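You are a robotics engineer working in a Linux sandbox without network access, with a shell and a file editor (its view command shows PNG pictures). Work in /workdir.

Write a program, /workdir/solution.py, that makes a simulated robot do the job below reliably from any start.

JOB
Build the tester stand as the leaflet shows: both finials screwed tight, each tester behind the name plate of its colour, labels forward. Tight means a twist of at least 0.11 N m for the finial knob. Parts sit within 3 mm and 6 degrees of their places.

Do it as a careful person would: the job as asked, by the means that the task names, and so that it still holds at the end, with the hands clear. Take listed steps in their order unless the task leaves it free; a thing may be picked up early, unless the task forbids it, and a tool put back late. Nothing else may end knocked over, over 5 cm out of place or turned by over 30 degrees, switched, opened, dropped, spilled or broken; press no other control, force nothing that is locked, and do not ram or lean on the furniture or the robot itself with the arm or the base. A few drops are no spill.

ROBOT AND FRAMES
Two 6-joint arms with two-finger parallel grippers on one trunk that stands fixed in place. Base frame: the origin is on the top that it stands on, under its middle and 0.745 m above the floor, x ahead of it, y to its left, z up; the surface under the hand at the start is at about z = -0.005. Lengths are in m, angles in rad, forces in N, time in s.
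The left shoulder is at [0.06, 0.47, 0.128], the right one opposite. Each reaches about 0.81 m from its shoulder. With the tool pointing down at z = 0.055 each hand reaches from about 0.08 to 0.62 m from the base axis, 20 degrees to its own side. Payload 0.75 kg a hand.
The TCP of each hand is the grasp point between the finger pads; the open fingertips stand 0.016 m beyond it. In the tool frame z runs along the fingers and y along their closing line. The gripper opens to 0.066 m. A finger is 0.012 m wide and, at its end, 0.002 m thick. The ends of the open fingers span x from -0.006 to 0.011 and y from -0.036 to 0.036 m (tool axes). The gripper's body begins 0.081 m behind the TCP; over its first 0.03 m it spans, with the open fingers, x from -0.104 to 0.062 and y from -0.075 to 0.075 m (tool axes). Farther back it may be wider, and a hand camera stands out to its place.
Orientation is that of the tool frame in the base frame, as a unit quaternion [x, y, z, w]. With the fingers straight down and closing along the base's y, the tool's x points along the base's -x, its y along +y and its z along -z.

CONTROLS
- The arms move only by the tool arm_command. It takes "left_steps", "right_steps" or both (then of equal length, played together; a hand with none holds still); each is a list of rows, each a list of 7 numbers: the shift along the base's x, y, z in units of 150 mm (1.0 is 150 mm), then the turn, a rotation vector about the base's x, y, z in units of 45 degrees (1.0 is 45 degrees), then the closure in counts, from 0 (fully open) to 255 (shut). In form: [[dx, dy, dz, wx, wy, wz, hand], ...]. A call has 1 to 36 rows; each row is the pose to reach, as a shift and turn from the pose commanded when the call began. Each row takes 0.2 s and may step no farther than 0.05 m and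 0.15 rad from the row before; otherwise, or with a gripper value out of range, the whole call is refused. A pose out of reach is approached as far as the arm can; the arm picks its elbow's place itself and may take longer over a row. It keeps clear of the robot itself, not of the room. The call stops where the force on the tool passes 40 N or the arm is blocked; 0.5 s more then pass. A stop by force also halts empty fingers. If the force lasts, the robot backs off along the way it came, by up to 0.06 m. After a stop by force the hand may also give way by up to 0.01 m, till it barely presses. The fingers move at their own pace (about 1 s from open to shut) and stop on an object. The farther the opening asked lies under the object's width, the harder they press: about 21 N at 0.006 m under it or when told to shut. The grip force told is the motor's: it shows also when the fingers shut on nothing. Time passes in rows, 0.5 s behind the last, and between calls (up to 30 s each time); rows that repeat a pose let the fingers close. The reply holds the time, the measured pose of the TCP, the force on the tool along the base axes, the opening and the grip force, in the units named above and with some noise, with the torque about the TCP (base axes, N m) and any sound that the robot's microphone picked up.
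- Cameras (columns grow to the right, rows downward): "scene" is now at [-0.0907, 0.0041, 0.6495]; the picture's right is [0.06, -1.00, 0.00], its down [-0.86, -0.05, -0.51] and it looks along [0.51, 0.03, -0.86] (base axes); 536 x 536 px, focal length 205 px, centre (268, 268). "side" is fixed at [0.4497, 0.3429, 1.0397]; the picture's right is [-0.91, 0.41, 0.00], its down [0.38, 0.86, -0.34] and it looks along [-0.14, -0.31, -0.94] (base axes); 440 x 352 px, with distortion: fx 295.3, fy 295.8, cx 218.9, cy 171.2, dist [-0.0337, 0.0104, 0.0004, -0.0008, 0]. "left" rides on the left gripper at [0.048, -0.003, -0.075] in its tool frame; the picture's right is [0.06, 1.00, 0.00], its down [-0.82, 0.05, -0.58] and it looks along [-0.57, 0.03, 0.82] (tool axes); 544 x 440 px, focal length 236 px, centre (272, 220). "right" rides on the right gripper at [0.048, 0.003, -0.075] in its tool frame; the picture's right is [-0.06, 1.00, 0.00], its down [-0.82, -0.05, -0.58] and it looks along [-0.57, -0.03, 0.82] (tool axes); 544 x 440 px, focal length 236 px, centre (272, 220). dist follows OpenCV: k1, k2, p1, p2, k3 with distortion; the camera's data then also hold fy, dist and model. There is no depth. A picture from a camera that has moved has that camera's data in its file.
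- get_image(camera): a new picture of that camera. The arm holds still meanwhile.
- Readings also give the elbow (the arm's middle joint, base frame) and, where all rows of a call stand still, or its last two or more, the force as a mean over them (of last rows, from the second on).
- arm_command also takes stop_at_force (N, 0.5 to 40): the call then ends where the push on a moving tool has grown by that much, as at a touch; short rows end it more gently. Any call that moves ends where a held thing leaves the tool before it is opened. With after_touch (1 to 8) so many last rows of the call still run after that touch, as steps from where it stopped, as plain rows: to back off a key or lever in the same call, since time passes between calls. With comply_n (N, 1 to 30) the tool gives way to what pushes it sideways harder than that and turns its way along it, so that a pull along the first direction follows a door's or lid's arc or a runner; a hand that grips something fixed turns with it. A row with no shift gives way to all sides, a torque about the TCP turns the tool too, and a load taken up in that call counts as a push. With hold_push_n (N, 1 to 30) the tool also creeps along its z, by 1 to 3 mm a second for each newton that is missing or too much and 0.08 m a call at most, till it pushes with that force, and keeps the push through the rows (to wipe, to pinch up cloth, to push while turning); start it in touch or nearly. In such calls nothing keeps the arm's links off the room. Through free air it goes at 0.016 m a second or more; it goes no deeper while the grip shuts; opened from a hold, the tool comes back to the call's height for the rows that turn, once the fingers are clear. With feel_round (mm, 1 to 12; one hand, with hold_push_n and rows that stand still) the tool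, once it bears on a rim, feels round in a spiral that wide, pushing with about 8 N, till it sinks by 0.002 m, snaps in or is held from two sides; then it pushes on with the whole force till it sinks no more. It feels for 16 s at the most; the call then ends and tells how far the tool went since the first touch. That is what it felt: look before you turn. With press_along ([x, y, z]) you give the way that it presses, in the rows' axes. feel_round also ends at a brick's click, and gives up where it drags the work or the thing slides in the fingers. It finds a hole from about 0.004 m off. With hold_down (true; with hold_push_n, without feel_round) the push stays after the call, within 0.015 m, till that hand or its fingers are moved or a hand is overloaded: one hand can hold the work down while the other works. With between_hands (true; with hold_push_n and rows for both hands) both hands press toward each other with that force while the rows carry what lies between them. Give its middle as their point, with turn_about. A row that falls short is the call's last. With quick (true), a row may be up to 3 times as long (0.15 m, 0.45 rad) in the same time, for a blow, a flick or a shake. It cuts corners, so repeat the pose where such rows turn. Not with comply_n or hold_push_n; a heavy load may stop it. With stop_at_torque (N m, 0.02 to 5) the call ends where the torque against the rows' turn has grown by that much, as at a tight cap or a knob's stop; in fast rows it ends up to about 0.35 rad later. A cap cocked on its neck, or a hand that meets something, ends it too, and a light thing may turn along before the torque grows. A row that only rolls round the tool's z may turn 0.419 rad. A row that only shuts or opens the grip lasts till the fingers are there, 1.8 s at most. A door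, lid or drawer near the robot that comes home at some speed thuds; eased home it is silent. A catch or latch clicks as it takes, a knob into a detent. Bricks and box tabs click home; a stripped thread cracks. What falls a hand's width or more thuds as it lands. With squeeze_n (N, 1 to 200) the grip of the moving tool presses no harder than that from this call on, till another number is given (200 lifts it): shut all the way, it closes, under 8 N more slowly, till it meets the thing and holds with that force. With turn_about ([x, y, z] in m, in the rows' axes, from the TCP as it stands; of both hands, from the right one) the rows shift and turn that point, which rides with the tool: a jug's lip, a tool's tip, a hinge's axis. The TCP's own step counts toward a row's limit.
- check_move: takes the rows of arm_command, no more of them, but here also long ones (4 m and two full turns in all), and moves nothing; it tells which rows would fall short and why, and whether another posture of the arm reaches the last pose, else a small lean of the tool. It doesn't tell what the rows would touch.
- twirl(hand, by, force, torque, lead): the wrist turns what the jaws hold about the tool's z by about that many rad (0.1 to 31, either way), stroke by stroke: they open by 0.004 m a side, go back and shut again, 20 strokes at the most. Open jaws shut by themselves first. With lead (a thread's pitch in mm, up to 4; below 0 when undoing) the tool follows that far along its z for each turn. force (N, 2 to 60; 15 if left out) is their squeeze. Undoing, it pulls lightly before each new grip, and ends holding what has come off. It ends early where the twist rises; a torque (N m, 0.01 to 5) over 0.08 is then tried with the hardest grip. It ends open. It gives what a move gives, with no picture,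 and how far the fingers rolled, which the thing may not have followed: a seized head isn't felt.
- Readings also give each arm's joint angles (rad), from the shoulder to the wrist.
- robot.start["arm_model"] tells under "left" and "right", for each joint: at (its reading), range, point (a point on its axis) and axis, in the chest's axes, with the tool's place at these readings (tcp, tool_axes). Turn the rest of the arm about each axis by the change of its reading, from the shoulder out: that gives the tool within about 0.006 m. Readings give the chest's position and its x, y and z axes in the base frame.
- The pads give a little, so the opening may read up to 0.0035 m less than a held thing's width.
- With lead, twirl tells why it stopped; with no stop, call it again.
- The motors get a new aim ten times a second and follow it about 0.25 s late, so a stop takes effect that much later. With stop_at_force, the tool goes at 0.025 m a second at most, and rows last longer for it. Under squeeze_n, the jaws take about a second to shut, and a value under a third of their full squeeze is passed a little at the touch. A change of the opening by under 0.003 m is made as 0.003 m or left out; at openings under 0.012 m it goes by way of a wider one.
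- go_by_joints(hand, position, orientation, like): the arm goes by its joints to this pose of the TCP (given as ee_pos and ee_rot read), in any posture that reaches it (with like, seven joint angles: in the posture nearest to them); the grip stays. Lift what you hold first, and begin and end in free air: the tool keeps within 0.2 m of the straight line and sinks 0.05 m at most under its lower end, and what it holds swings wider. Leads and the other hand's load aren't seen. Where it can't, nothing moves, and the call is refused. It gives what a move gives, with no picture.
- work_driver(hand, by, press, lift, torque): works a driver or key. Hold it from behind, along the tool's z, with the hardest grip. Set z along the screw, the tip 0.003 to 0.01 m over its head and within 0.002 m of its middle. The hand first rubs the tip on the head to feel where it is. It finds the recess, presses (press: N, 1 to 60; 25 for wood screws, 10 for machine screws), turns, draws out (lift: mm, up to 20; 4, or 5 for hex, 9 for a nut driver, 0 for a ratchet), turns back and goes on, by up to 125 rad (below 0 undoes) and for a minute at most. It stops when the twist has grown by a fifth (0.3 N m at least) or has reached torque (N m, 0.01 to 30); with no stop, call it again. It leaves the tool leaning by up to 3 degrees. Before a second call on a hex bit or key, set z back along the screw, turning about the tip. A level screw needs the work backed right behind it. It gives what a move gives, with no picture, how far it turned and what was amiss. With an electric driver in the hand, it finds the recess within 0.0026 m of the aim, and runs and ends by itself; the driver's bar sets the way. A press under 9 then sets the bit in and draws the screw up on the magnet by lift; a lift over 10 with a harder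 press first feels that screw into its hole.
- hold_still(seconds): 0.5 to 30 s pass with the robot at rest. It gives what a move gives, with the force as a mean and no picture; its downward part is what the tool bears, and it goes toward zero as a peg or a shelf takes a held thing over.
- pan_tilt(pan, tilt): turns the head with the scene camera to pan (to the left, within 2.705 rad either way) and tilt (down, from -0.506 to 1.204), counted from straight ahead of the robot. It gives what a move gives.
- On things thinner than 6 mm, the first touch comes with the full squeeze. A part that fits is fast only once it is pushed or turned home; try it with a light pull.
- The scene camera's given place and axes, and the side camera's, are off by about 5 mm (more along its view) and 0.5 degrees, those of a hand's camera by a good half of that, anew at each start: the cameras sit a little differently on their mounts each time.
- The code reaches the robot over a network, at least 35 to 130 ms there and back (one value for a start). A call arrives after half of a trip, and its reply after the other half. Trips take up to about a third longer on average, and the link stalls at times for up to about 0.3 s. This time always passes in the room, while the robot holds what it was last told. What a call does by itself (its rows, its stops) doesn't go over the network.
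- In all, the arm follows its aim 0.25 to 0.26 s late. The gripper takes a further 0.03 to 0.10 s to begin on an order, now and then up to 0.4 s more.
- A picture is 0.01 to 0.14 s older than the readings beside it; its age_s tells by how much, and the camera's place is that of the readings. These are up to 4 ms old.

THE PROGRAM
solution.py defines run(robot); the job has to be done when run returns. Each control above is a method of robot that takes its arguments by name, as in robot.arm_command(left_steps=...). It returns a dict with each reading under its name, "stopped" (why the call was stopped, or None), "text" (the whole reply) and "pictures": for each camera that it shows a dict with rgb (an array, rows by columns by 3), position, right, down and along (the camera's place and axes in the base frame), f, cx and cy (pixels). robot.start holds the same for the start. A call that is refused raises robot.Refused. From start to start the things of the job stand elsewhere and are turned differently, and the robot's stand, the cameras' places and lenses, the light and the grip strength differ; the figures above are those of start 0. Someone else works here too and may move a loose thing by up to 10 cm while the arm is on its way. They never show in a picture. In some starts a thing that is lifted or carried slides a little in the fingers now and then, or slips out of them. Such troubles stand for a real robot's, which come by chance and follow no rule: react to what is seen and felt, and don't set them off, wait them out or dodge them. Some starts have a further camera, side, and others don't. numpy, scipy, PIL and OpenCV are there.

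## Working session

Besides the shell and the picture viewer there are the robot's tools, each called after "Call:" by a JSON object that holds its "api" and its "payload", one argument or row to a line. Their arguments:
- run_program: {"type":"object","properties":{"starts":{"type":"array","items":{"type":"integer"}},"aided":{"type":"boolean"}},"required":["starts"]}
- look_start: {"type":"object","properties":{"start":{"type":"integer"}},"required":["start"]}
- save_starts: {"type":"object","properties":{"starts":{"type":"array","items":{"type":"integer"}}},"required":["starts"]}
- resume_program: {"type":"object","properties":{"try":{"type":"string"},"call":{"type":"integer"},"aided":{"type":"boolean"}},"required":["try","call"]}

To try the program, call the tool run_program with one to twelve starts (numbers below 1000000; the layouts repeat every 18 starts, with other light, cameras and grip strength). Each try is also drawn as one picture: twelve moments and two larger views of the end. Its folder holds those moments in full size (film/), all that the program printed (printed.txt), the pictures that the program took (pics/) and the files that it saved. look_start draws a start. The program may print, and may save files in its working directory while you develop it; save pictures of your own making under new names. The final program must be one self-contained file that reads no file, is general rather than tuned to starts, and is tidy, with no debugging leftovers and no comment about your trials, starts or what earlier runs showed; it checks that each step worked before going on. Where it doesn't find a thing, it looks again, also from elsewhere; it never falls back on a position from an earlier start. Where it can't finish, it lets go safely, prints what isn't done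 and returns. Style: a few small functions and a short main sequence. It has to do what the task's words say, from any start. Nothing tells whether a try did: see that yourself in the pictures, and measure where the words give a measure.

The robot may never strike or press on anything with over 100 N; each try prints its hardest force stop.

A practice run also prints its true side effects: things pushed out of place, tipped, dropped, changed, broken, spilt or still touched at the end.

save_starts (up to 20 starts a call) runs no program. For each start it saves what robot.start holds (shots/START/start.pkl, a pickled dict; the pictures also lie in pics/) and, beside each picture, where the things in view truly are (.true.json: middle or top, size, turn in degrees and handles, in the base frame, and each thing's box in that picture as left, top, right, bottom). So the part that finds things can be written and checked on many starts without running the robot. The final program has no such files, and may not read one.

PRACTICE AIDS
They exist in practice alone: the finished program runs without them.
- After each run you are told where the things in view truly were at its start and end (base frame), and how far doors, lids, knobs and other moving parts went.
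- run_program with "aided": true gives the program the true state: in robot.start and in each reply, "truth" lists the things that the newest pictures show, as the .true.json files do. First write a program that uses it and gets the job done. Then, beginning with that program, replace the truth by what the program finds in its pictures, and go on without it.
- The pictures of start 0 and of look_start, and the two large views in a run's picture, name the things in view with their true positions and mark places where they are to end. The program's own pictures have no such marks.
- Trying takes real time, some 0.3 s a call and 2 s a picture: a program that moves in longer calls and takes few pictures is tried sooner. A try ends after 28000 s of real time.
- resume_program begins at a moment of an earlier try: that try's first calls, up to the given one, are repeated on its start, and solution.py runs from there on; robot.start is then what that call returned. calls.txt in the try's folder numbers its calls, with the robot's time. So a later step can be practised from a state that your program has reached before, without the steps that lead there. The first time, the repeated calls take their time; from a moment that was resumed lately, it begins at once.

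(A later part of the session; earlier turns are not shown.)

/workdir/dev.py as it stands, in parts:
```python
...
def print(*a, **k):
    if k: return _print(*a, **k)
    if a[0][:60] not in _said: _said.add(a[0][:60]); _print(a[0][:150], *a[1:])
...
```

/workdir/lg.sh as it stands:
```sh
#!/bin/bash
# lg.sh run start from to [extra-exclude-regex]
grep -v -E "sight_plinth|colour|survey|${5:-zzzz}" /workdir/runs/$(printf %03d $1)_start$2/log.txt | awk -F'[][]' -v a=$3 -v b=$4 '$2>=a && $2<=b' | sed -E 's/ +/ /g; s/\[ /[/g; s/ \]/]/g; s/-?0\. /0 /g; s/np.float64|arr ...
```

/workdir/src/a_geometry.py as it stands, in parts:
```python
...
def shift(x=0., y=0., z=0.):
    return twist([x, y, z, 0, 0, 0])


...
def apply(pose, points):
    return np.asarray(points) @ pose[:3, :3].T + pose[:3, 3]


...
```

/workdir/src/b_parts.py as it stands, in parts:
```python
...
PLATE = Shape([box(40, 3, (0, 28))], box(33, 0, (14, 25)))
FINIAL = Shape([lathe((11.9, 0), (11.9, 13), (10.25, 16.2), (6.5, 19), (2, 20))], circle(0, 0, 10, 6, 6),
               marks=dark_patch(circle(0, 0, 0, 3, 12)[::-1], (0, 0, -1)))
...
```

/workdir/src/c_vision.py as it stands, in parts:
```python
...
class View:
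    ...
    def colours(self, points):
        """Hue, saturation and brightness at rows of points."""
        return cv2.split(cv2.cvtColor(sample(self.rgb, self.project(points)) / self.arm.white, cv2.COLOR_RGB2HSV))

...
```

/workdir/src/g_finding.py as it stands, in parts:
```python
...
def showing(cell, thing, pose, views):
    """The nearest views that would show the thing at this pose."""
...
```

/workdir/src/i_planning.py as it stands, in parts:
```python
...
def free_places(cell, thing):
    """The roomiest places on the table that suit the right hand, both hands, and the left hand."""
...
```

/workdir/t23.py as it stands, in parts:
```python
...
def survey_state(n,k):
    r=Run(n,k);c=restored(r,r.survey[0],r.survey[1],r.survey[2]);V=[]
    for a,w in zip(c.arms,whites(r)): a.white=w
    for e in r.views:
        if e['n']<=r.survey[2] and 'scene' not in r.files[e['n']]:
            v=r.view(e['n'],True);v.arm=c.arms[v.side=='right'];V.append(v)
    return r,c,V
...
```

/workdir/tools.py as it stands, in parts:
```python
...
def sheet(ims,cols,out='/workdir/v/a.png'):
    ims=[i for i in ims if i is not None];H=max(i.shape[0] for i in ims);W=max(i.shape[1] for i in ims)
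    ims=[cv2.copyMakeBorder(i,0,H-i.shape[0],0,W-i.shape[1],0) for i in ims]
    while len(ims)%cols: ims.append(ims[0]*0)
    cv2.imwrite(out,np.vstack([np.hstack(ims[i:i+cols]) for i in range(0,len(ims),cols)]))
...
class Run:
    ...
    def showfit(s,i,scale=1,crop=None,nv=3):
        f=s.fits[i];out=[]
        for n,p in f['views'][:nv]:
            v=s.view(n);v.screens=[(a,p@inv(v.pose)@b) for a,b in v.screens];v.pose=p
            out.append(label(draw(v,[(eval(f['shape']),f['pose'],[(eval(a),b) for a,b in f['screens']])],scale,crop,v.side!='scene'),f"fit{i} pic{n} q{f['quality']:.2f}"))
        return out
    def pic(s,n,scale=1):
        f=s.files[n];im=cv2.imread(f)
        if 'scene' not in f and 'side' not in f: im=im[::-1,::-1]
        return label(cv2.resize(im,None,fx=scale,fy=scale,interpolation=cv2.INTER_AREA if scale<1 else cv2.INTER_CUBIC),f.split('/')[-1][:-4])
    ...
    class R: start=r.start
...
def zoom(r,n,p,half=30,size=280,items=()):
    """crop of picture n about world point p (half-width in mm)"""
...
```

View /workdir/v/a.png

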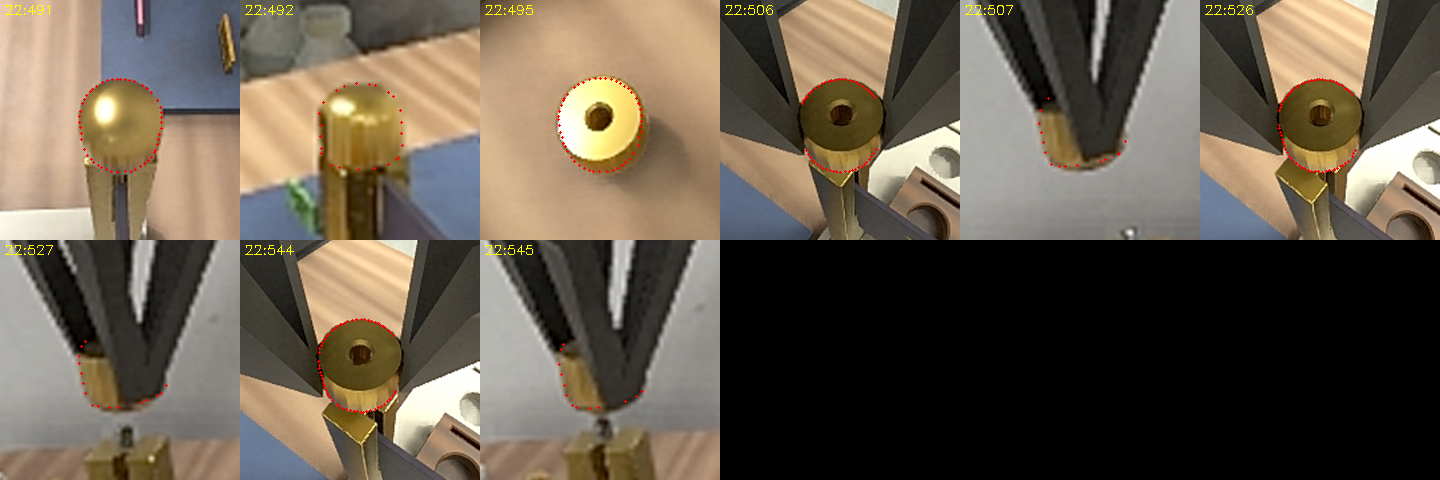

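```bash
cd /workdir && ./lg.sh 22 22 835 868 "track|align" | cut -c1-220; echo; ./lg.sh 22 22 1115 1135 "track|align" | cut -c1-200; python3 - <<'E'
from tools import *
r=Run(22,22)
for n in range(853,862):
    c=r.calls[n-1]; R=c['r']
    if 'left_ee_pos' in R: print(n,c['who'][-3:],list(c['args'])[:1],[len(v) for v in c['args'].values() if isinstance(v,list)],R['left_ee_pos'],R['left_contact_force'],R['left_gripper_width'],R['right_ee_pos'],R['stopped'])
E
```

```text
[835] sink 5 [0 -0.3 -3.3] [0.8, -0.1, 3.3]
[836] sink 10 [-0.2 -0.3 -8.7] [0.9, -0.3, 3.0]
[837] sink 15 [-0.2 0 -11.6] [0.7, -2.5, 8.9]
[838] sink 20 [-0.1 -0.1 -11.5] [0.0, 0.7, 16.2]
[841] HELD blue plate | name plate [-63.8 5.6 50.] tilt 1 err [-0.3 0.6 -0.1] yaw err -0.0
[841] down blue plate aside 0.3 above 1.1 [0.11 -0.31 0.98 -0.3 -0.82 0.12]
[846] fit 527 confirm PLATE q 0.70 n 98 [0.09 -0.16 0.13 0.02 0.25 -0.12]
[846] SEEN blue plate | name plate [-63.8 5.6 49.] tilt 0 err [-0.3 0.6 0.1] yaw err -0.2
[846] plan green plate 15 20 0.15
[846] move left ((0, 0, 22), 0, 40, 90) 0.07 0.15 [97.22 -66.09 20.42] 1.0
[849] fit 528 confirm PLATE q 0.70 n 67 [1.44 0.52 -0.02 -0.11 0.29 -0.08]
[849] SEEN green plate | name plate [-394. 154.9 2.] tilt 0 err [1. 3.6 1.7] yaw err -0.0
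[854] at grip [-0.46 -0.5 1.26 -0.37 -0.35 -0.42]
[855] gripped green plate 38.9 [-1.27 -0.04 0.29 -0.37 0 -0.42]
[858] REPLY arm_command stopped in row 14 (left hand): the arm was blocked (hand on something outside); the commanded pose is now the measured one []
[858] TROUBLE the left arm did not get there (stopped in row 14 (left hand): the arm was blocked (hand on something outside); the commanded pose is now the measured one) ['transfer', 'insert
[860] HELD green plate | name plate [-417.6 152.1 48.] tilt 2 err [21.6 6.7 1.8] yaw err -2.8
[865] hover [0.21 0.19 13.5 0.24 -0.36 -0.05]
[866] sink 5 [-0.4 -0.6 -4.4] [-0.1, 1.2, 2.7]
[867] sink 10 [0.3 -0.7 -8.7] [1.1, 0.6, 3.2]
[868] sink 15 [0.2 0 -13.7] [0.2, -1.0, 3.8]

[1116] HELD blotter cup | blotter cup [-1.2 35.1 77.] tilt 1 err [-0.9 0.3 0.2] yaw err -74.0
[1116] down blotter cup aside 3.1 above -0.9 [1.73 2.6 -1.2 1.04 -0.52 0.08]
[1121] fit 633 confirm CUP q 0.46 n 267 [-0.17 -1.03 -0.49 -0.68 -0.72 -0.04]
[1121] SEEN blotter cup | blotter cup [-1.2 34.1 76.] tilt 0 err [1.5 -1. 1.9] yaw err -74.1
[1121] plan purple tester 67 16 0.12
[1121] move right ((0, 0, 46), 40, 30, 120) 0.04 0.12 [188.98 -64.35 47.12] 1.0
[1124] fit 634 confirm TESTER q 0.57 n 207 [0.75 -0.27 0.67 0.44 -0.12 0.01]
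[1124] label 1.0 12.5
[1124] SEEN purple tester | tester [186.8 201.5 42.] tilt 0 err [1.6 -0.4 0.8] yaw err -1.0
[1130] at grip [-0.47 0.73 0.69 0.12 -0.37 0.18]
[1131] gripped purple tester 28.4 [-0.46 0.74 0.5 -0.13 -0.47 0.59]
[1132] REPLY arm_command stopped in row 8 (right hand): the held thing left the tool; the commanded pose is now the measured one []
[1132] TROUBLE the right arm did not get there (stopped in row 8 (right hand): the held thing left the tool; the commanded pose is now the measured one) ['bring', 'transfer', 'slide', 'follo
[1133] sink 8.0 [3.5 2.5 -0.] [0.2, -0.8, 5.7]
[1134] sink 16.0 [5.1 5. 0.] [-0.9, -1.6, 10.5]
853 ['slide', 'follow', 'command'] ['left_steps'] [3] [0.2759, 0.4203, 0.0382] [1.0, 2.2, 3.8] 0.0557 [0.2936, -0.4232, 0.3056] None
854 ['slide', 'follow', 'command'] ['left_steps'] [3] [0.2757, 0.4193, 0.0354] [0.2, -0.7, 2.8] 0.0557 [0.2936, -0.4232, 0.3056] None
855 ['grasp', 'set_fingers', 'command'] ['left_steps'] [6] [0.2749, 0.4197, 0.0345] [0.8, -0.4, 2.1] 0.0389 [0.2936, -0.4232, 0.3056] None
856 ['slide', 'follow', 'command'] ['left_steps'] [10] [0.2762, 0.4181, 0.0785] [0.2, -0.8, -4.5] 0.0389 [0.2936, -0.4232, 0.3056] None
857 ['travel', 'follow', 'command'] ['left_steps'] [21] [0.315, 0.1506, 0.2436] [-4.2, 6.1, -2.8] 0.0389 [0.2936, -0.4232, 0.3055] None
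858 ['travel', 'follow', 'command'] ['left_steps'] [21] [0.2346, -0.0131, 0.1771] [4.3, -11.3, 2.0] 0.0389 [0.2937, -0.4241, 0.3055] stopped in row 14 (left hand): the arm was blocked (hand on something outside); the commanded pose is now the measured one
859 ['travel', 'follow', 'command'] ['left_steps'] [30] [0.2749, 0.4219, 0.0807] [3.5, -2.2, -0.1] 0.0389 [0.2938, -0.4241, 0.3055] None
861 ['slide', 'follow', 'command'] ['left_steps'] [6] [0.2722, 0.4176, 0.0626] [0.4, 0.8, 2.1] 0.0389 [0.2938, -0.4241, 0.3055] None
```

```bash
cd /workdir && grep -E "STOCK|TROUBLE|REPLY" runs/022_start22/log.txt | cut -c1-150 | awk -F'[][]' '$2>=600' | head -50; grep -E "header" runs/022_start22/log.txt | cut -c1-150 | awk -F'[][]' '$2>=300 && $2<860' | sed -E 's/ +/ /g' | head -30
```

```text
[629] REPLY arm_command None ['heard: thud']
[633] TROUBLE the finial of the right post has come off ['persist', 'persist', 'bring', 'transfer', 'screw_tight']
[676] STOCK lost ['finial of the right post']
[676] STOCK missing []
[676] TROUBLE no hand can bring the finial of the right post to its place ['build', 'persist', 'persist', 'bring', 'plan']
[711] STOCK lost []
[711] STOCK missing []
[711] TROUBLE no hand can bring the finial of the right post to its place ['build', 'persist', 'persist', 'bring', 'plan']
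[745] STOCK lost []
[745] STOCK missing []
[745] TROUBLE no hand can bring the finial of the right post to its place ['build', 'persist', 'persist', 'bring', 'plan']
[779] STOCK lost ['header card']
[779] STOCK missing []
[779] TROUBLE no hand can bring the finial of the right post to its place ['build', 'persist', 'persist', 'bring', 'plan']
[779] TROUBLE the finial of the right post could not be put in its place ['run', 'run', 'build', 'persist', 'persist']
[858] REPLY arm_command stopped in row 14 (left hand): the arm was blocked (hand on something outside); the commanded pose is now the measured one []
[858] TROUBLE the left arm did not get there (stopped in row 14 (left hand): the arm was blocked (hand on something outside); the commanded pose is no
[908] STOCK lost ['header card']
[908] STOCK missing []
[1132] REPLY arm_command stopped in row 8 (right hand): the held thing left the tool; the commanded pose is now the measured one []
[1132] TROUBLE the right arm did not get there (stopped in row 8 (right hand): the held thing left the tool; the commanded pose is now the measured on
[1177] STOCK lost ['header card', 'purple tester']
[1177] STOCK missing []
[1191] TROUBLE the riser is not where it was ['transfer', 'insert', 'sighted_goal', 'check_held', 'look']
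[1194] TROUBLE the purple tester has shifted in the fingers ['bring', 'transfer', 'insert', 'sighted_goal', 'check_held']
[1247] STOCK lost ['header card', 'finial of the right post', 'purple tester']
[1247] STOCK missing []
[1247] TROUBLE no hand can bring the purple tester to its place ['build', 'persist', 'persist', 'bring', 'plan']
[1281] STOCK lost ['header card', 'finial of the right post']
[1281] STOCK missing []
[1281] TROUBLE no hand can bring the purple tester to its place ['build', 'persist', 'persist', 'bring', 'plan']
[1316] STOCK lost ['finial of the right post', 'blue tester']
[1316] STOCK missing ['blue tester']
[1316] TROUBLE no hand can bring the purple tester to its place ['build', 'persist', 'persist', 'bring', 'plan']
[1316] TROUBLE the purple tester could not be put in its place ['run', 'run', 'build', 'persist', 'persist']
[1450] TROUBLE dev: skipped parts ['<module>', 'run', 'run', 'build', 'persist']
[312] plan header card 40 30 0.07
[315] header card colour 0.67 q 0.76 score 0.76 1 [436.83 358. 3.59] 1.0
[315] SEEN header card | header card [-313.7 306.5 24. ] tilt 0 err [-0.4 0.3 0.3] yaw err 0.5
[321] gripped header card 1.7 [ 0.01 0.34 0.75 -0.5 -0.8 -0.06]
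[327] HELD header card | header card [ 3.2 69. 241. ] tilt 1 err [-0.4 -0.6 -0.6] yaw err -0.5
[347] HELD header card | header card [ 0.4 70.3 142. ] tilt 0 err [-1.2 0.3 -0.6] yaw err -0.2
[347] down header card aside 1.7 above -0.4 [ 0.05 1.72 -0.58 -0.1 -0.01 0.31]
[352] header card colour 0.90 q 0.85 score 0.85 2 [231.81 22.21 120.63] 1.0
[352] SEEN header card | header card [ 0.4 70.3 141. ] tilt 0 err [ 0.5 -0.2 0.4] yaw err -0.1
[676] header card colour 0.61 q 0.40 score 0.40 3 [231.74 20.8 120.68] 1.0
[711] header card colour 0.70 q 0.41 score 0.41 6 [231.04 20.16 120.33] 1.0
[745] header card colour 0.63 q 0.34 score 0.34 3 [230.05 20.23 119.86] 1.0
[779] header card colour 0.59 q 0.23 score 0.23 4 [231.18 18.99 120.09] 1.0
[779] STOCK lost ['header card']
[779] header card colour 0.42 q 0.37 score 0.37 4 [434.68 356.85 3.34] 1.0
[779] header card colour 0.61 q 0.26 score 0.26 4 [231.52 21.46 120.72] 1.0
```

```bash
cd /workdir && for d in runs/*; do [ -f $d/log.txt ] || continue; n=$(grep -c "gripped" $d/log.txt); e=$(awk '/gripped/{k++; g=$3" "$4} /REPLY/ && /left the tool/{print "   #"k, g, $1, $6}' $d/log.txt | tr '\n' ';'); [ $n -gt 0 ] && echo "$(basename $d) grips=$n $e"; done
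```

```text
010_start0 grips=4 
013_start1 grips=14 
013_start14 grips=1    #1 plinth 19.8 [71] row;
013_start4 grips=18    #7 finial of [223] row;
018_start0 grips=8    #5 finial of [266] row;
018_start1 grips=30    #1 plinth 19.0 [64] row;   #2 plinth 20.4 [115] row;   #3 plinth 20.4 [165] row;
018_start3 grips=28    #1 plinth 19.0 [102] row;   #2 plinth 19.8 [157] row;   #3 plinth 20.3 [211] row;   #4 plinth 20.0 [265] row;
018_start5 grips=22 
019_start5 grips=1    #1 finial of [84] row;
020_start5 grips=1    #1 finial of [79] row;
021_start5 grips=1 
022_start19 grips=26    #10 finial of [474] row;   #26 purple tester [2030] row;
022_start20 grips=27 
022_start22 grips=24    #20 purple tester [1132] row;
022_start23 grips=25 
022_start24 grips=12    #1 plinth 19.2 [72] row;
022_start26 grips=21 
022_start28 grips=25 
022_start30 grips=23    #1 plinth 19.8 [68] row;
```

```bash
cd /workdir && ./lg.sh 22 22 1132 1200 "track|align|sink" | cut -c1-160 | grep -v "confirm" ; python3 - <<'E'
from tools import *
r=Run(22,22)
for n in range(1129,1138):
    c=r.calls[n-1]; R=c['r']
    if 'left_ee_pos' in R: print(n,c['who'][-3:],[len(v) for v in c['args'].values() if isinstance(v,list)],R['right_ee_pos'],R['right_contact_force'],R['right_gripper_width'],R['right_grasp_force'],R['time'])
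r=Run(22,19)
for n in range(471,478):
    c=r.calls[n-1]; R=c['r']
    if 'left_ee_pos' in R: print(n,c['who'][-3:],[len(v) for v in c['args'].values() if isinstance(v,list)],R['right_ee_pos'],R['right_contact_force'],R['right_gripper_width'],R['right_grasp_force'],R['time'],R['stopped'])
E
./lg.sh 22 19 460 476 "track|align|sink" | cut -c1-160
```

```text
[1132] REPLY arm_command stopped in row 8 (right hand): the held thing left the tool; the commanded pose is now the measured one []
[1132] TROUBLE the right arm did not get there (stopped in row 8 (right hand): the held thing left the tool; the commanded pose is now the measured one) ['bring
[1177] STOCK lost ['header card', 'purple tester']
[1177] label -99.0 8.5
[1177] STOCK missing []
[1177] plan purple tester 62 46 0.08
[1177] move right ((0, 0, 73), 15, 18, 30) 0.04 0.08 [188.86 -63.05 45.84] 1.0
[1179] label 0.0 5.0
[1179] SEEN purple tester | tester [181.2 209.8 42.] tilt 0 err [0.6 -0.2 1.2] yaw err -0.6
[1184] at grip [0.24 0.62 0.89 0.14 -0.57 0.19]
[1185] gripped purple tester 18.0 [0.13 0.32 0.09 0.13 -0.57 0.18]
[1191] TROUBLE the riser is not where it was ['transfer', 'insert', 'sighted_goal', 'check_held', 'look']
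[1194] TROUBLE the purple tester has shifted in the fingers ['bring', 'transfer', 'insert', 'sighted_goal', 'check_held']
1129 ['slide', 'follow', 'command'] [3] [0.3525, -0.1728, 0.0654] [-0.1, 0.1, 1.7] 0.0461 0.1 2351.0
1130 ['slide', 'follow', 'command'] [3] [0.3516, -0.1726, 0.0648] [-0.9, 0.1, 0.6] 0.0461 0.1 2352.2
1131 ['grasp', 'set_fingers', 'command'] [6] [0.3516, -0.1726, 0.0646] [-1.2, 1.7, 1.2] 0.0284 33.0 2354.3
1132 ['slide', 'follow', 'command'] [8] [0.3537, -0.1736, 0.0994] [-0.9, -1.4, 1.4] 0.0177 33.5 2356.8
1133 ['slide', 'follow', 'command'] [4] [0.3568, -0.1707, 0.0994] [0.2, -0.8, 5.7] 0.0177 32.3 2358.2
1134 ['slide', 'follow', 'command'] [6] [0.3581, -0.1679, 0.0994] [-0.9, -1.6, 10.5] 0.0177 32.9 2360.0
1135 ['sink', 'follow', 'command'] [3] [0.3598, -0.1679, 0.1002] [0.4, 0.5, 0.8] 0.0177 33.3 2361.3
1136 ['let_go', 'set_fingers', 'command'] [6] [0.3593, -0.1677, 0.0999] [-0.4, -0.3, -1.3] 0.0339 0.2 2363.3
1137 ['slide', 'follow', 'command'] [6] [0.343, -0.1741, 0.1586] [1.9, 0.0, -4.3] 0.0339 0.1 2365.1
471 ['slide', 'follow', 'command'] [3] [0.1244, -0.2867, 0.0198] [0.7, 0.2, 1.9] 0.0406 0.0 1006.2 None
472 ['slide', 'follow', 'command'] [3] [0.1251, -0.2873, 0.0161] [0.7, 0.5, 2.8] 0.0406 0.0 1007.4 None
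473 ['grasp', 'set_fingers', 'command'] [6] [0.1245, -0.2878, 0.0157] [0.7, 1.9, 0.7] 0.0241 22.6 1010.0 None
474 ['slide', 'follow', 'command'] [8] [0.1236, -0.2869, 0.0451] [-0.9, 0.0, 0.1] 0.0 14.8 1012.0 stopped in row 6 (right hand): the held thing left the tool; the commanded pose is now the measured one
475 ['let_go', 'set_fingers', 'command'] [6] [0.1244, -0.2857, 0.0449] [1.0, 1.7, 1.0] 0.0161 0.2 1014.1 None
476 ['slide', 'follow', 'command'] [6] [0.1234, -0.2799, 0.1018] [0.4, -0.5, -3.2] 0.0161 0.1 1015.9 None
477 ['let_go', 'set_fingers', 'command'] [6] [0.1235, -0.2797, 0.1023] [1.5, -0.1, -2.8] 0.0655 0.0 1018.3 None
[464] fit 292 confirm FINIAL q 0.57 n 74 [0.45 0.34 0.83 0 0 -0.]
[464] plan finial of the right post 10 2 0.1
[464] move right ((0, 0, 13), 0, 24, 0) 0.04 0.1 [225.5 -188.3 187.48] 1.0
[467] fit 293 confirm FINIAL q 0.64 n 50 [-0.56 0.16 0.01 0.62 -0.03 0.]
[472] at grip [0.15 -0.6 0.64 -0.17 -0.03 0.22]
[473] gripped finial of the right post 24.1 [-0.43 -1.13 0.21 -0.26 0.11 0.33]
[474] REPLY arm_command stopped in row 6 (right hand): the held thing left the tool; the commanded pose is now the measured one []
[474] TROUBLE the right arm did not get there (stopped in row 6 (right hand): the held thing left the tool; the commanded pose is now the measured one) ['bring'
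```

```bash
cd /workdir && ./lg.sh 22 22 1185 1200 "sink" | cut -c1-160; python3 - <<'E'
from tools import *
r=Run(22,22)
for f in r.fits:
    if 1186<f['n']<1196: print(f['n'],f['shape'],f['quality'],f['count'],f['pose'][:3,3])
ims=[r.pic(n,0.8) for n in (1190,1191,1194)]
i=[k for k,f in enumerate(r.fits) if f['n']==1194][0]
ims+=r.showfit(i,0.8)
i=[k for k,f in enumerate(r.fits) if f['n']==1191]
ims+=r.showfit(i[0],0.8)+r.showfit(i[1],0.8)
sheet(ims,3)
E
```

```text
[1185] gripped purple tester 18.0 [0.13 0.32 0.09 0.13 -0.57 0.18]
[1191] fit 659 track PLINTH q 0.21 n 92 [-4.69 -2.96 0.1 0 0 -0.26]
[1191] fit 660 align PLINTH q 0.29 n 239 [-3.47 -3.74 0.23 -0.12 0.12 -0.23]
[1191] fit 661 track RISER q 0.14 n 278 [0.16 -1.25 0 0 0 0.]
[1191] TROUBLE the riser is not where it was ['transfer', 'insert', 'sighted_goal', 'check_held', 'look']
[1194] TROUBLE the purple tester has shifted in the fingers ['bring', 'transfer', 'insert', 'sighted_goal', 'check_held']
1191 PLINTH 0.21068045 92 [147.24  -4.49  -1.02]
1191 PLINTH 0.29295558 239 [148.46  -5.28  -0.9 ]
1191 RISER 0.13906237 278 [178.18  -0.74  23.77]
1194 TESTER 0.13234994 183 [ 349.93 -166.18   30.25]
1194 TESTER 0.20230407 151 [ 365.61 -205.77   36.51]
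```

View /workdir/v/a.png

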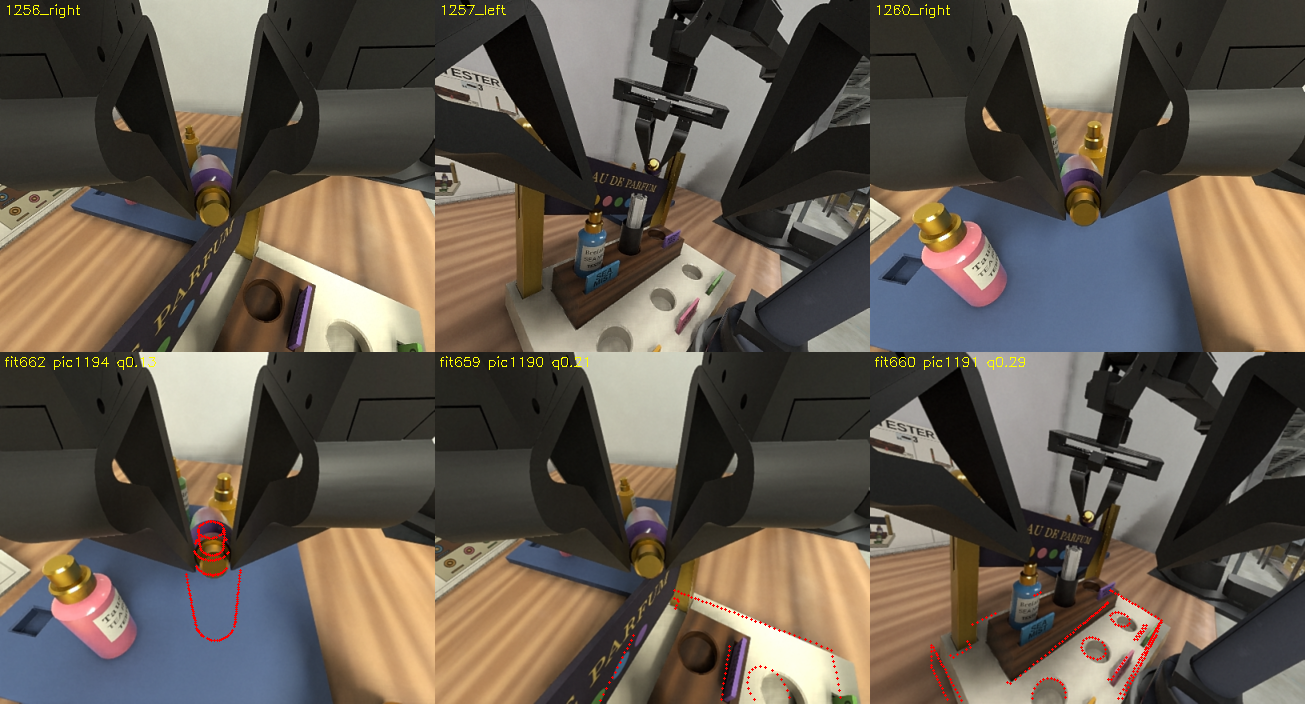

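```bash
cd /workdir && for s in 24 20 28; do echo == $s; grep -E "SURVEY|STOCK (lost|missing) \['|TROUBLE|REPLY" runs/022_start$s/log.txt | sed -E 's/np.float64|array//g; s/ +/ /g' | cut -c1-130 | head -16; done; ./lg.sh 22 24 700 760 "sink|track|align|twist|stroke" | cut -c1-150
```

```text
== 24
[53] SURVEY missing [] finials [(([ 237., -355., 5.]), (1.0)), (([ 284., -374., 5.]), (1.0))]
[72] REPLY arm_command stopped in row 17 (left hand): the held thing left the tool; the commanded pose is now the measured one []
[72] TROUBLE the left arm did not get there (stopped in row 17 (left hand): the held thing left the tool; the commanded pose is no
[433] REPLY arm_command stopped in row 10 (right hand): the torque grew by the amount asked; the commanded pose is now the measure
[682] REPLY arm_command stopped in row 4 (right hand): the torque grew by the amount asked; the commanded pose is now the measured
[745] TROUBLE the purple plate is not where it should be ['persist', 'persist', 'bring', 'transfer', 'check_resting']
[788] STOCK lost ['purple plate']
[788] TROUBLE no hand can bring the purple plate to its place ['build', 'persist', 'persist', 'bring', 'plan']
[822] TROUBLE no hand can bring the purple plate to its place ['build', 'persist', 'persist', 'bring', 'plan']
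[857] TROUBLE no hand can bring the purple plate to its place ['build', 'persist', 'persist', 'bring', 'plan']
[891] TROUBLE no hand can bring the purple plate to its place ['build', 'persist', 'persist', 'bring', 'plan']
[891] TROUBLE the purple plate could not be put in its place ['run', 'run', 'build', 'persist', 'persist']
[920] REPLY arm_command None ['left hand out of reach, approached as far as the arm can: row 4 (row 4: the arm is stretched; short
[920] TROUBLE the left arm did not get there (out of reach) ['insert', 'approach', 'slide', 'follow', 'command']
[970] STOCK lost ['blue plate']
[980] TROUBLE the fingers missed the blue plate ['build', 'persist', 'persist', 'bring', 'grasp']
== 20
[54] SURVEY missing [] finials [(([ 217., -263., 11.]), (1.0)), (([396., 349., 46.]), (1.0))]
[114] TROUBLE the fingers missed the finial of the right post ['build', 'persist', 'persist', 'bring', 'grasp']
[160] TROUBLE the fingers missed the finial of the right post ['build', 'persist', 'persist', 'bring', 'grasp']
[206] TROUBLE the fingers missed the finial of the right post ['build', 'persist', 'persist', 'bring', 'grasp']
[251] TROUBLE the fingers missed the finial of the right post ['build', 'persist', 'persist', 'bring', 'grasp']
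[296] TROUBLE the fingers missed the finial of the right post ['build', 'persist', 'persist', 'bring', 'grasp']
[296] TROUBLE the finial of the right post could not be put in its place ['run', 'run', 'build', 'persist', 'persist']
[565] REPLY arm_command stopped in row 11 (left hand): the torque grew by the amount asked; the commanded pose is now the measured
[582] TROUBLE the finial of the right post is not where it should be ['persist', 'persist', 'bring', 'grasp', 'check_resting']
[624] STOCK lost ['finial of the right post']
[786] REPLY arm_command stopped in row 11 (right hand): the torque grew by the amount asked; the commanded pose is now the measure
[867] TROUBLE the blue plate sits too far askew in the fingers ['persist', 'persist', 'bring', 'transfer', 'insert']
[918] STOCK lost ['blue plate']
[923] TROUBLE the blue plate is not where it should be ['persist', 'persist', 'bring', 'grasp', 'check_resting']
[961] STOCK lost ['blue plate']
[969] TROUBLE the fingers missed the blue plate ['build', 'persist', 'persist', 'bring', 'grasp']
== 28
[56] SURVEY missing [] finials [(([ 362., -152., 19.]), (-1.0)), (([ 224., -290., 13.]), (1.0))]
[103] TROUBLE no hand can bring the finial of the left post to its place ['build', 'persist', 'persist', 'bring', 'plan']
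[138] TROUBLE no hand can bring the finial of the left post to its place ['build', 'persist', 'persist', 'bring', 'plan']
[173] TROUBLE no hand can bring the finial of the left post to its place ['build', 'persist', 'persist', 'bring', 'plan']
[207] TROUBLE no hand can bring the finial of the left post to its place ['build', 'persist', 'persist', 'bring', 'plan']
[241] TROUBLE no hand can bring the finial of the left post to its place ['build', 'persist', 'persist', 'bring', 'plan']
[241] TROUBLE the finial of the left post could not be put in its place ['run', 'run', 'build', 'persist', 'persist']
[436] TROUBLE the right post does not go in ['persist', 'persist', 'bring', 'transfer', 'insert']
[745] REPLY arm_command stopped in row 10 (left hand): the torque grew by the amount asked; the commanded pose is now the measured
[870] REPLY arm_command stopped in row 10 (right hand): the torque grew by the amount asked; the commanded pose is now the measure
[1500] TROUBLE dev: skipped parts ['<module>', 'run', 'run', 'build', 'persist']
[704] at grip [-0.31 0.73 -0.22 -0.3 -0.32 -0.03]
[705] gripped purple plate 38.9 [0.35 -0.09 -0.48 -0.57 -0.52 0.05]
[712] HELD purple plate | name plate [64.4 -0.9 74.] tilt 5 err [-0.8 0.5 1.5] yaw err 0.2
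[716] hover [0.28 -0.1 13.72 0.19 -0.64 0.28]
[723] HELD purple plate | name plate [65.7 5.4 49.] tilt 1 err [0 3.7 -0.8] yaw err 0.2
[723] down purple plate aside 9.9 above 0.8 [-5.59 -8.16 -0.09 -24.28 13.4 0.65]
[726] HELD purple plate | name plate [64.4 5.9 83.] tilt 1 err [0.3 6.2 1.] yaw err 0.0
[733] hover [-0.76 1.64 11.34 0.26 0.8 -0.06]
[740] HELD purple plate | name plate [64.9 -1.7 49.] tilt 25 err [0.3 9.6 1.1] yaw err 0.5
[740] down purple plate aside 1.6 above 0.5 [-0.33 1.52 0.22 0.18 0.85 -0.33]
[745] fit 384 confirm PLATE q 0.54 n 42 [-5.35 5.37 0.4 -1.13 -0.68 -0.08]
[745] TROUBLE the purple plate is not where it should be ['persist', 'persist', 'bring', 'transfer', 'check_resting']
```

```bash
cd /workdir && ./lg.sh 22 20 845 868 "track|align" | cut -c1-150; ./lg.sh 22 24 716 722 "track|align" | cut -c1-150;  cat > t25.py <<'E'
from tools import *
ims=[]
for k,ns in ((24,(712,723,726)),(19,(754,)),(20,(864,))):
    r=Run(22,k)
    for n in ns:
        fs=[f for f in r.fits if f['shape']=='PLATE' and abs(f['n']-n)<3]
        print(k,n,[(f['n'],round(float(f['quality']),2),f['count']) for f in fs])
        if not fs: continue
        for m,_ in fs[0]['views']:
            ims.append(zoom(r,m,apply(fs[0]['pose'],(0,0,14)),35,300,[(PLATE,f['pose']) for f in fs[:2]]))
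sheet(ims,4)
E
python3 t25.py
```

```text
[846] at grip [-0.78 -0.41 0.54 0.09 0.02 0.18]
[847] gripped blue plate 38.9 [-0.29 0.48 0.25 0.09 -0.08 0.18]
[853] HELD blue plate | name plate [-63.1 -0.3 73.] tilt 0 err [0.7 0.2 -0.9] yaw err -0.1
[857] hover [-0.42 0.21 13.21 0.03 0.37 -0.01]
[858] sink 5 [-0.3 0.6 -5.7] [-0.8, -0.5, 2.4]
[859] sink 10 [0.1 -0.1 -9.8] [-0.6, -1.6, 2.9]
[860] sink 15 [-0.3 0.2 -14.1] [1.5, -1.1, 1.7]
[861] sink 20 [-0.1 -0.8 -14.4] [-0.8, -0.5, 10.8]
[864] HELD blue plate | name plate [-64.4 5.6 49.] tilt 1 err [0.6 -0.7 -15.3] yaw err 0.1
[864] down blue plate aside 6.1 above -13.1 [6.06 -0.83 -13.81 -1.56 -28.98 -0.16]
[867] HELD blue plate | name plate [-63.3 3.7 99.] tilt 1 err [0.9 3.8 -11.5] yaw err -0.4
[867] TROUBLE the blue plate sits too far askew in the fingers ['persist', 'persist', 'bring', 'transfer', 'insert']
[716] hover [0.28 -0.1 13.72 0.19 -0.64 0.28]
[717] sink 5 [-0.4 0.3 -4.6] [1.0, -0.8, 2.0]
[718] sink 10 [-0.1 0.2 -9.] [1.0, -1.8, 2.7]
[719] sink 15 [-0.4 -0.1 -13.8] [1.2, -0.4, 6.0]
[720] sink 20 [-0.3 -0.4 -14.1] [0.9, 0.6, 13.1]
24 712 [(712, 0.63, 132), (712, 0.4, 138)]
24 723 [(723, 0.6, 99), (723, 0.73, 99)]
24 726 [(726, 0.53, 137), (726, 0.53, 143)]
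19 754 []
20 864 [(864, 0.55, 87), (864, 0.7, 93)]
```

View /workdir/v/a.png

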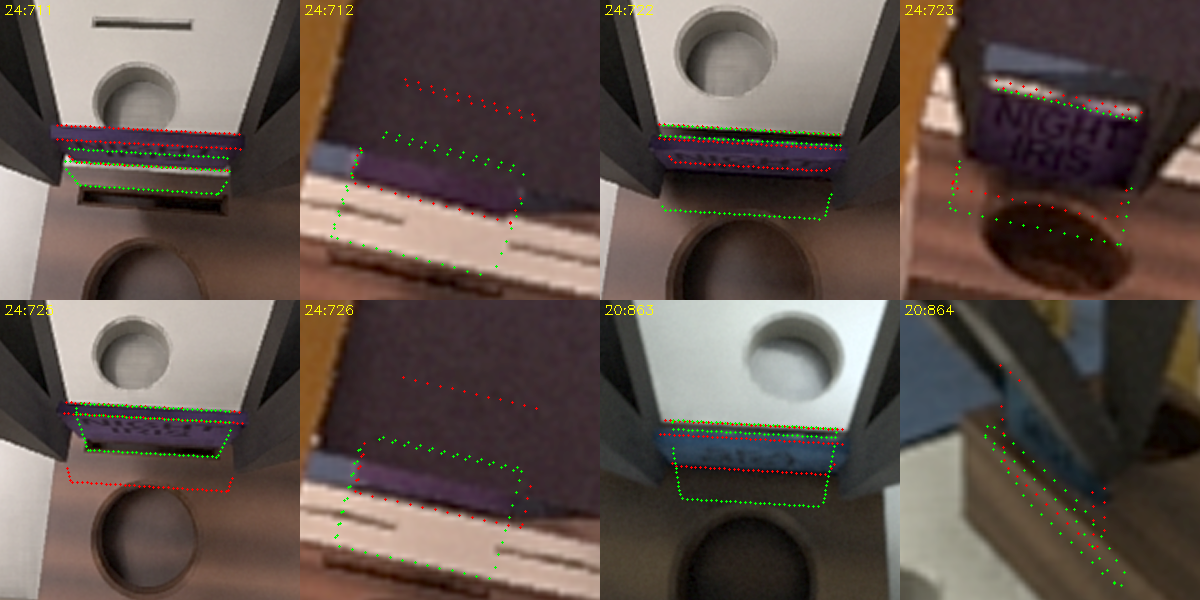

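```bash
cd /workdir && cat > t26.py <<'E'
# when did things move without being held (aided runs)
from tools import *
for k in sys.argv[2:]:
    r=Run(sys.argv[1],k); last={}
    for n,c in enumerate(r.calls,1):
        T=c['r'].get('truth') or []
        names=[t['name'] for t in T]
        for t in T:
            if t['name'] in ('tester','name plate','header post','post','blotter cup','header card') or names.count(t['name'])>1 and 'tray' not in t['name']: continue
            p=np.array(t['centre'])*1000; key=t['name']+('L' if p[1]>0 and 'tray' in t['name'] else '')
            if key in last and norm(p-last[key][0])>3 and ('plinth' not in key and 'riser' not in key or n>300): print(k,key,last[key][1],n,(p-last[key][0]).round(),c['who'][-4:])
            last[key]=(p,n)
    print(k,list(last))
E
python3 t26.py 22 24 20 19 22 | cut -c1-200 | head -40; cat > t25.py <<'E'
from tools import *
ims=[]
r=Run(22,20)
for f in r.fits:
    if f['shape']=='FINIAL' and f['n']<120 and norm(f['pose'][:2,3]-(396,349))<4 and f['pose'][2,2]>.9:
        print(f['n'],f['quality'],f['pose'][:3,3],len(f['views']))
        if len(ims)<5 or f['n']>60:
          for m,_ in f['views']: ims.append(zoom(r,m,apply(f['pose'],(0,0,10)),45,240,[(FINIAL,f['pose'])]))
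sheet(ims[:12],6)
E
python3 t25.py; grep "finial of the right post colour" runs/022_start20/log.txt | head -12 | sed -E 's/ +/ /g'
```

```text
24 display plinth 741 742 [-5. -3.  0.] ['let_go', 'slide', 'follow', 'command']
24 riser 741 742 [-4. -4.  0.] ['let_go', 'slide', 'follow', 'command']
24 ['display plinth', 'riser']
20 riser 309 310 [ 0.  1. 32.] ['transfer', 'slide', 'follow', 'command']
20 riser 310 311 [-154. -289.   11.] ['insert', 'travel', 'follow', 'command']
20 riser 316 317 [-1.  1. -7.] ['approach', 'slide', 'follow', 'command']
20 riser 317 318 [ 1. -2. -5.] ['approach', 'slide', 'follow', 'command']
20 riser 318 319 [ 0.  2. -6.] ['approach', 'slide', 'follow', 'command']
20 riser 319 320 [ 0. -1. -3.] ['approach', 'slide', 'follow', 'command']
20 riser 321 322 [ 0.  0. -5.] ['sink', 'slide', 'follow', 'command']
20 ['display plinth', 'riser']
19 ['display plinth', 'riser']
22 display plinth 552 553 [1. 0. 6.] ['transfer', 'start_thread', 'roll', 'command']
22 riser 552 553 [4. 1. 4.] ['transfer', 'start_thread', 'roll', 'command']
22 display plinth 554 555 [-1.  0. -5.] ['start_thread', 'slide', 'follow', 'command']
22 riser 554 555 [-2. -1. -3.] ['start_thread', 'slide', 'follow', 'command']
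22 display plinth 857 858 [-10. -17.   0.] ['insert', 'travel', 'follow', 'command']
22 riser 857 858 [-10. -17.   0.] ['insert', 'travel', 'follow', 'command']
22 display plinth 1186 1187 [-10.  -6.   0.] ['insert', 'travel', 'follow', 'command']
22 riser 1186 1187 [-10.  -8.   0.] ['insert', 'travel', 'follow', 'command']
22 ['display plinth', 'riser']
54 0.5346979 [395.73 349.45  45.57] 3
54 0.5351737 [395.72 349.39  45.62] 3
54 0.5358331 [395.71 349.39  45.57] 3
107 0.5132143 [396.47 352.06  46.24] 1
[54] finial of the right post colour 0.83 q 0.15 score 0.15 2 [ 399.3 -364.94 194.71] 1.0
[54] finial of the right post colour 0.98 q 0.42 score 0.42 6 [ 143.95 -170.09 -1.36] 1.0
[54] finial of the right post colour 0.80 q 0.51 score 0.51 4 [396.17 289.01 47.19] 1.0
[54] finial of the right post colour 0.89 q 0.54 score 0.54 3 [395.72 349.39 45.62] 1.0
[54] finial of the right post colour 0.86 q 0.47 score 0.47 6 [399.19 226.37 46.57] 1.0
[54] finial of the right post colour 0.89 q 0.54 score 0.54 3 [395.71 349.39 45.57] 1.0
[54] finial of the right post colour 0.89 q 0.32 score 0.17 3 [392.53 349.45 63.73] -1.0
[54] finial of the right post colour 0.90 q 0.25 score 0.13 3 [391.26 339.41 58.26] 0.02
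[54] finial of the right post colour 0.89 q 0.34 score 0.22 3 [396.9 342.29 56.25] -0.0
[54] finial of the right post colour 0.90 q 0.36 score 0.24 3 [398.46 343.78 56.8 ] 0.0
[54] finial of the right post colour 0.89 q 0.40 score 0.28 3 [400.65 345.11 56.29] 0.01
[54] finial of the right post colour 0.88 q 0.52 score 0.40 3 [401.42 348.58 55.44] 0.0
```

View /workdir/v/a.png

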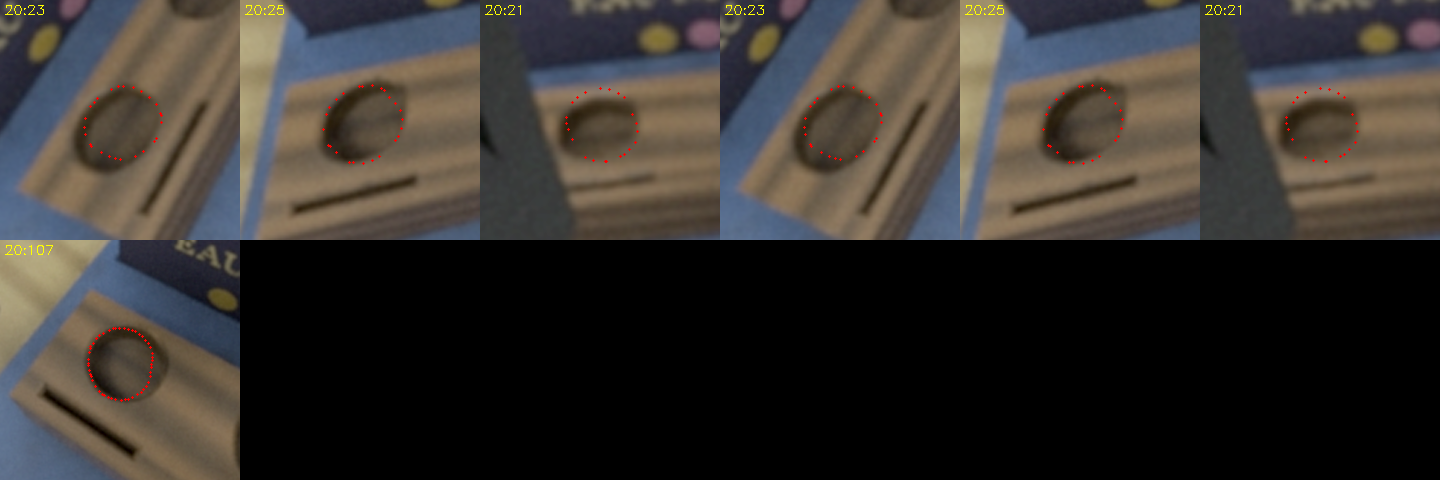

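```bash
cd /workdir && cat t23.py; ls -d runs/* | tr '\n' ' '
```

```text
# redo the survey's finding offline:  t23.py name-substring RUN:START ...
from t17 import *
import tools,time
def survey_state(n,k):
    r=Run(n,k);c=restored(r,r.survey[0],r.survey[1],r.survey[2]);V=[]
    for a,w in zip(c.arms,whites(r)): a.white=w
    for e in r.views:
        if e['n']<=r.survey[2] and 'scene' not in r.files[e['n']]:
            v=r.view(e['n'],True);v.arm=c.arms[v.side=='right'];V.append(v)
    return r,c,V
if __name__=='__main__':
  for a in sys.argv[2:]:
    r,c,V=survey_state(*a.split(':'));T=[t for t in c.things if sys.argv[1] in t.name]
    for t in T: t.pose=None
    for t in T:
        L=[];tools.log=lambda *a:L.append(a);t0=time.time();find(c,t,V)
        L=[l for l in L if l[0]=='   '];B={}
        for l in L:
            if t.pose is None or norm(l[4]-t.pose[:3,3])<30: key=round(l[5]);B[key]=max(B.get(key,('',)),(l[2][-4:],l[2][:18]))
        print(a,t.name[-10:],None if t.pose is None else (t.pose[:3,3].round(),round(t.pose[2,2])),B,'other',max([l[2][-4:] for l in L if t.pose is None or norm(l[4]-t.pose[:3,3])>30],default=''),'%.0fs'%(time.time()-t0))
runs/002_start1 runs/003_start1 runs/004_start1 runs/005_start1 runs/006_start1 runs/007_start1 runs/008_start0 runs/008_start10 runs/008_start13 runs/008_start14 runs/008_start15 runs/008_start2 runs/008_start3 runs/008_start7 runs/008_start8 runs/009_start0 runs/009_start14 runs/010_start0 runs/010_start1 runs/010_start14 runs/011_start2 runs/012_start0 runs/012_start1 runs/012_start14 runs/012_start4 runs/012_start7 runs/013_start0 runs/013_start1 runs/013_start14 runs/013_start4 runs/014_start4 runs/015_start4 runs/015_start8 runs/016_start4 runs/017_start4 runs/018_start0 runs/018_start1 runs/018_start3 runs/018_start5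 runs/019_start5 runs/020_start5 runs/021_start5 runs/022_start19 runs/022_start20 runs/022_start22 runs/022_start23 runs/022_start24 runs/022_start26 runs/022_start28 runs/022_start30 
```

```bash
cd /workdir && cat > t27.py <<'E'
from t23 import *
ALL='13:0 13:1 13:14 13:4 18:0 18:1 18:3 18:5 22:19 22:20 22:22 22:23 22:24 22:26 22:28 22:30'.split()
def hs(c,t,pose,V,core=None):
    H=[];S=[];W=[]
    for v in showing(c,t,pose,V):
        h,s,w=v.colours(apply(pose,[t.shape.core if core is None else core]));H+=list(h[0]);S+=list(s[0]);W+=list(w[0])
    if not H: return '-'
    H=(np.array(H)-(t.hue or 0)+180)%360-180+(t.hue or 0)
    return '%3.0f-%3.0f/%.2f/%.2f'%(*np.percentile(H,[20,80]),np.median(S),np.median(W))
if __name__=='__main__':
  for a in ALL:
    try: r,c,V=survey_state(*a.split(':'))
    except Exception as e: print(a,repr(e));continue
    f=c.finials[0];out=[]
    for t in (f,c.posts[0],c.riser,c.testers[2],c.plates[4],c.header): out.append(hs(c,t,t.pose,V) if t.pose is not None else '-')
    out.append(hs(c,f,shift(*next(free_places(c,f))),V))
    print(a.ljust(5),' '.join(out))
E
echo "      finial post riser amberT amberP header table"; python3 t27.py
```

```text
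      finial post riser amberT amberP header table
13:0 AttributeError("'Run' object has no attribute 'survey'")
13:1   39- 44/0.62/0.62   0- 48/0.45/0.23   0- 20/0.37/0.40   0- 41/0.52/0.59  13- 40/0.61/0.57 -116-  0/0.29/0.18  25- 32/0.27/0.98
13:14  45- 48/0.68/0.67  24- 39/0.59/0.35  22- 25/0.46/0.40  29- 39/0.65/0.56  35- 39/0.64/0.63 -112-  0/0.33/0.17  40- 41/0.39/0.68
13:4   43- 48/0.60/0.60   0- 33/0.61/0.34  18- 25/0.45/0.37  33- 39/0.57/0.51  33- 38/0.53/0.52 -109-  3/0.29/0.17  22- 24/0.35/0.54
18:0   40- 41/0.56/0.55  22- 38/0.63/0.30  20- 22/0.47/0.32  30- 37/0.59/0.55  36- 41/0.66/0.51 -112--11/0.35/0.16  41- 42/0.35/0.80
18:1   40- 44/0.63/0.61   0- 41/0.53/0.24   0- 19/0.35/0.32   0- 41/0.59/0.57  36- 41/0.62/0.93 -113-  0/0.27/0.20  27- 33/0.31/0.93
18:3   42- 46/0.54/0.64   0- 36/0.62/0.34   9- 21/0.44/0.32  33- 41/0.58/0.51  35- 40/0.63/0.67 -111--15/0.35/0.17  31- 33/0.33/0.64
18:5   42- 43/0.65/0.49  24- 37/0.73/0.36  21- 25/0.44/0.32  12- 36/0.59/0.49  33- 39/0.65/0.56 -112-  0/0.35/0.13  22- 22/0.36/0.59
22:19  34- 40/0.66/0.60   0- 42/0.60/0.26   0- 22/0.45/0.30   0- 37/0.53/0.45  36- 40/0.70/0.74 -114--11/0.34/0.18  28- 30/0.45/0.80
22:20  43- 44/0.62/0.67  33- 41/0.59/0.35  27- 29/0.42/0.44  29- 39/0.53/0.58  42- 43/0.62/0.74 -114--40/0.32/0.20  33- 35/0.31/0.76
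22:22 -   0- 40/0.70/0.36  18- 22/0.43/0.32  31- 41/0.68/0.54  32- 38/0.60/0.55 -108-  3/0.31/0.16  19- 20/0.32/0.60
22:23  38- 41/0.65/0.52  29- 40/0.76/0.42  17- 20/0.49/0.40   8- 39/0.65/0.59  29- 36/0.64/0.64 -103--23/0.30/0.17  32- 38/0.48/0.77
22:24  37- 41/0.58/0.60  27- 36/0.66/0.38  15- 18/0.40/0.42  30- 37/0.61/0.58  31- 37/0.59/0.65 -109--102/0.32/0.17  -6-  2/0.17/0.66
22:26  45- 48/0.62/0.60  35- 54/0.63/0.31  25- 27/0.45/0.37  33- 42/0.61/0.53  39- 42/0.60/0.65 -108--40/0.31/0.19  24- 26/0.22/0.49
22:28  40- 42/0.59/0.62  27- 40/0.65/0.37   9- 16/0.37/0.42  30- 41/0.64/0.58  36- 39/0.51/0.66 -113--104/0.27/0.19  35- 37/0.41/0.61
22:30 -  27- 39/0.65/0.35  14- 19/0.40/0.36  27- 38/0.57/0.58  35- 39/0.63/0.51 -114--96/0.33/0.18  44- 45/0.44/0.54
```

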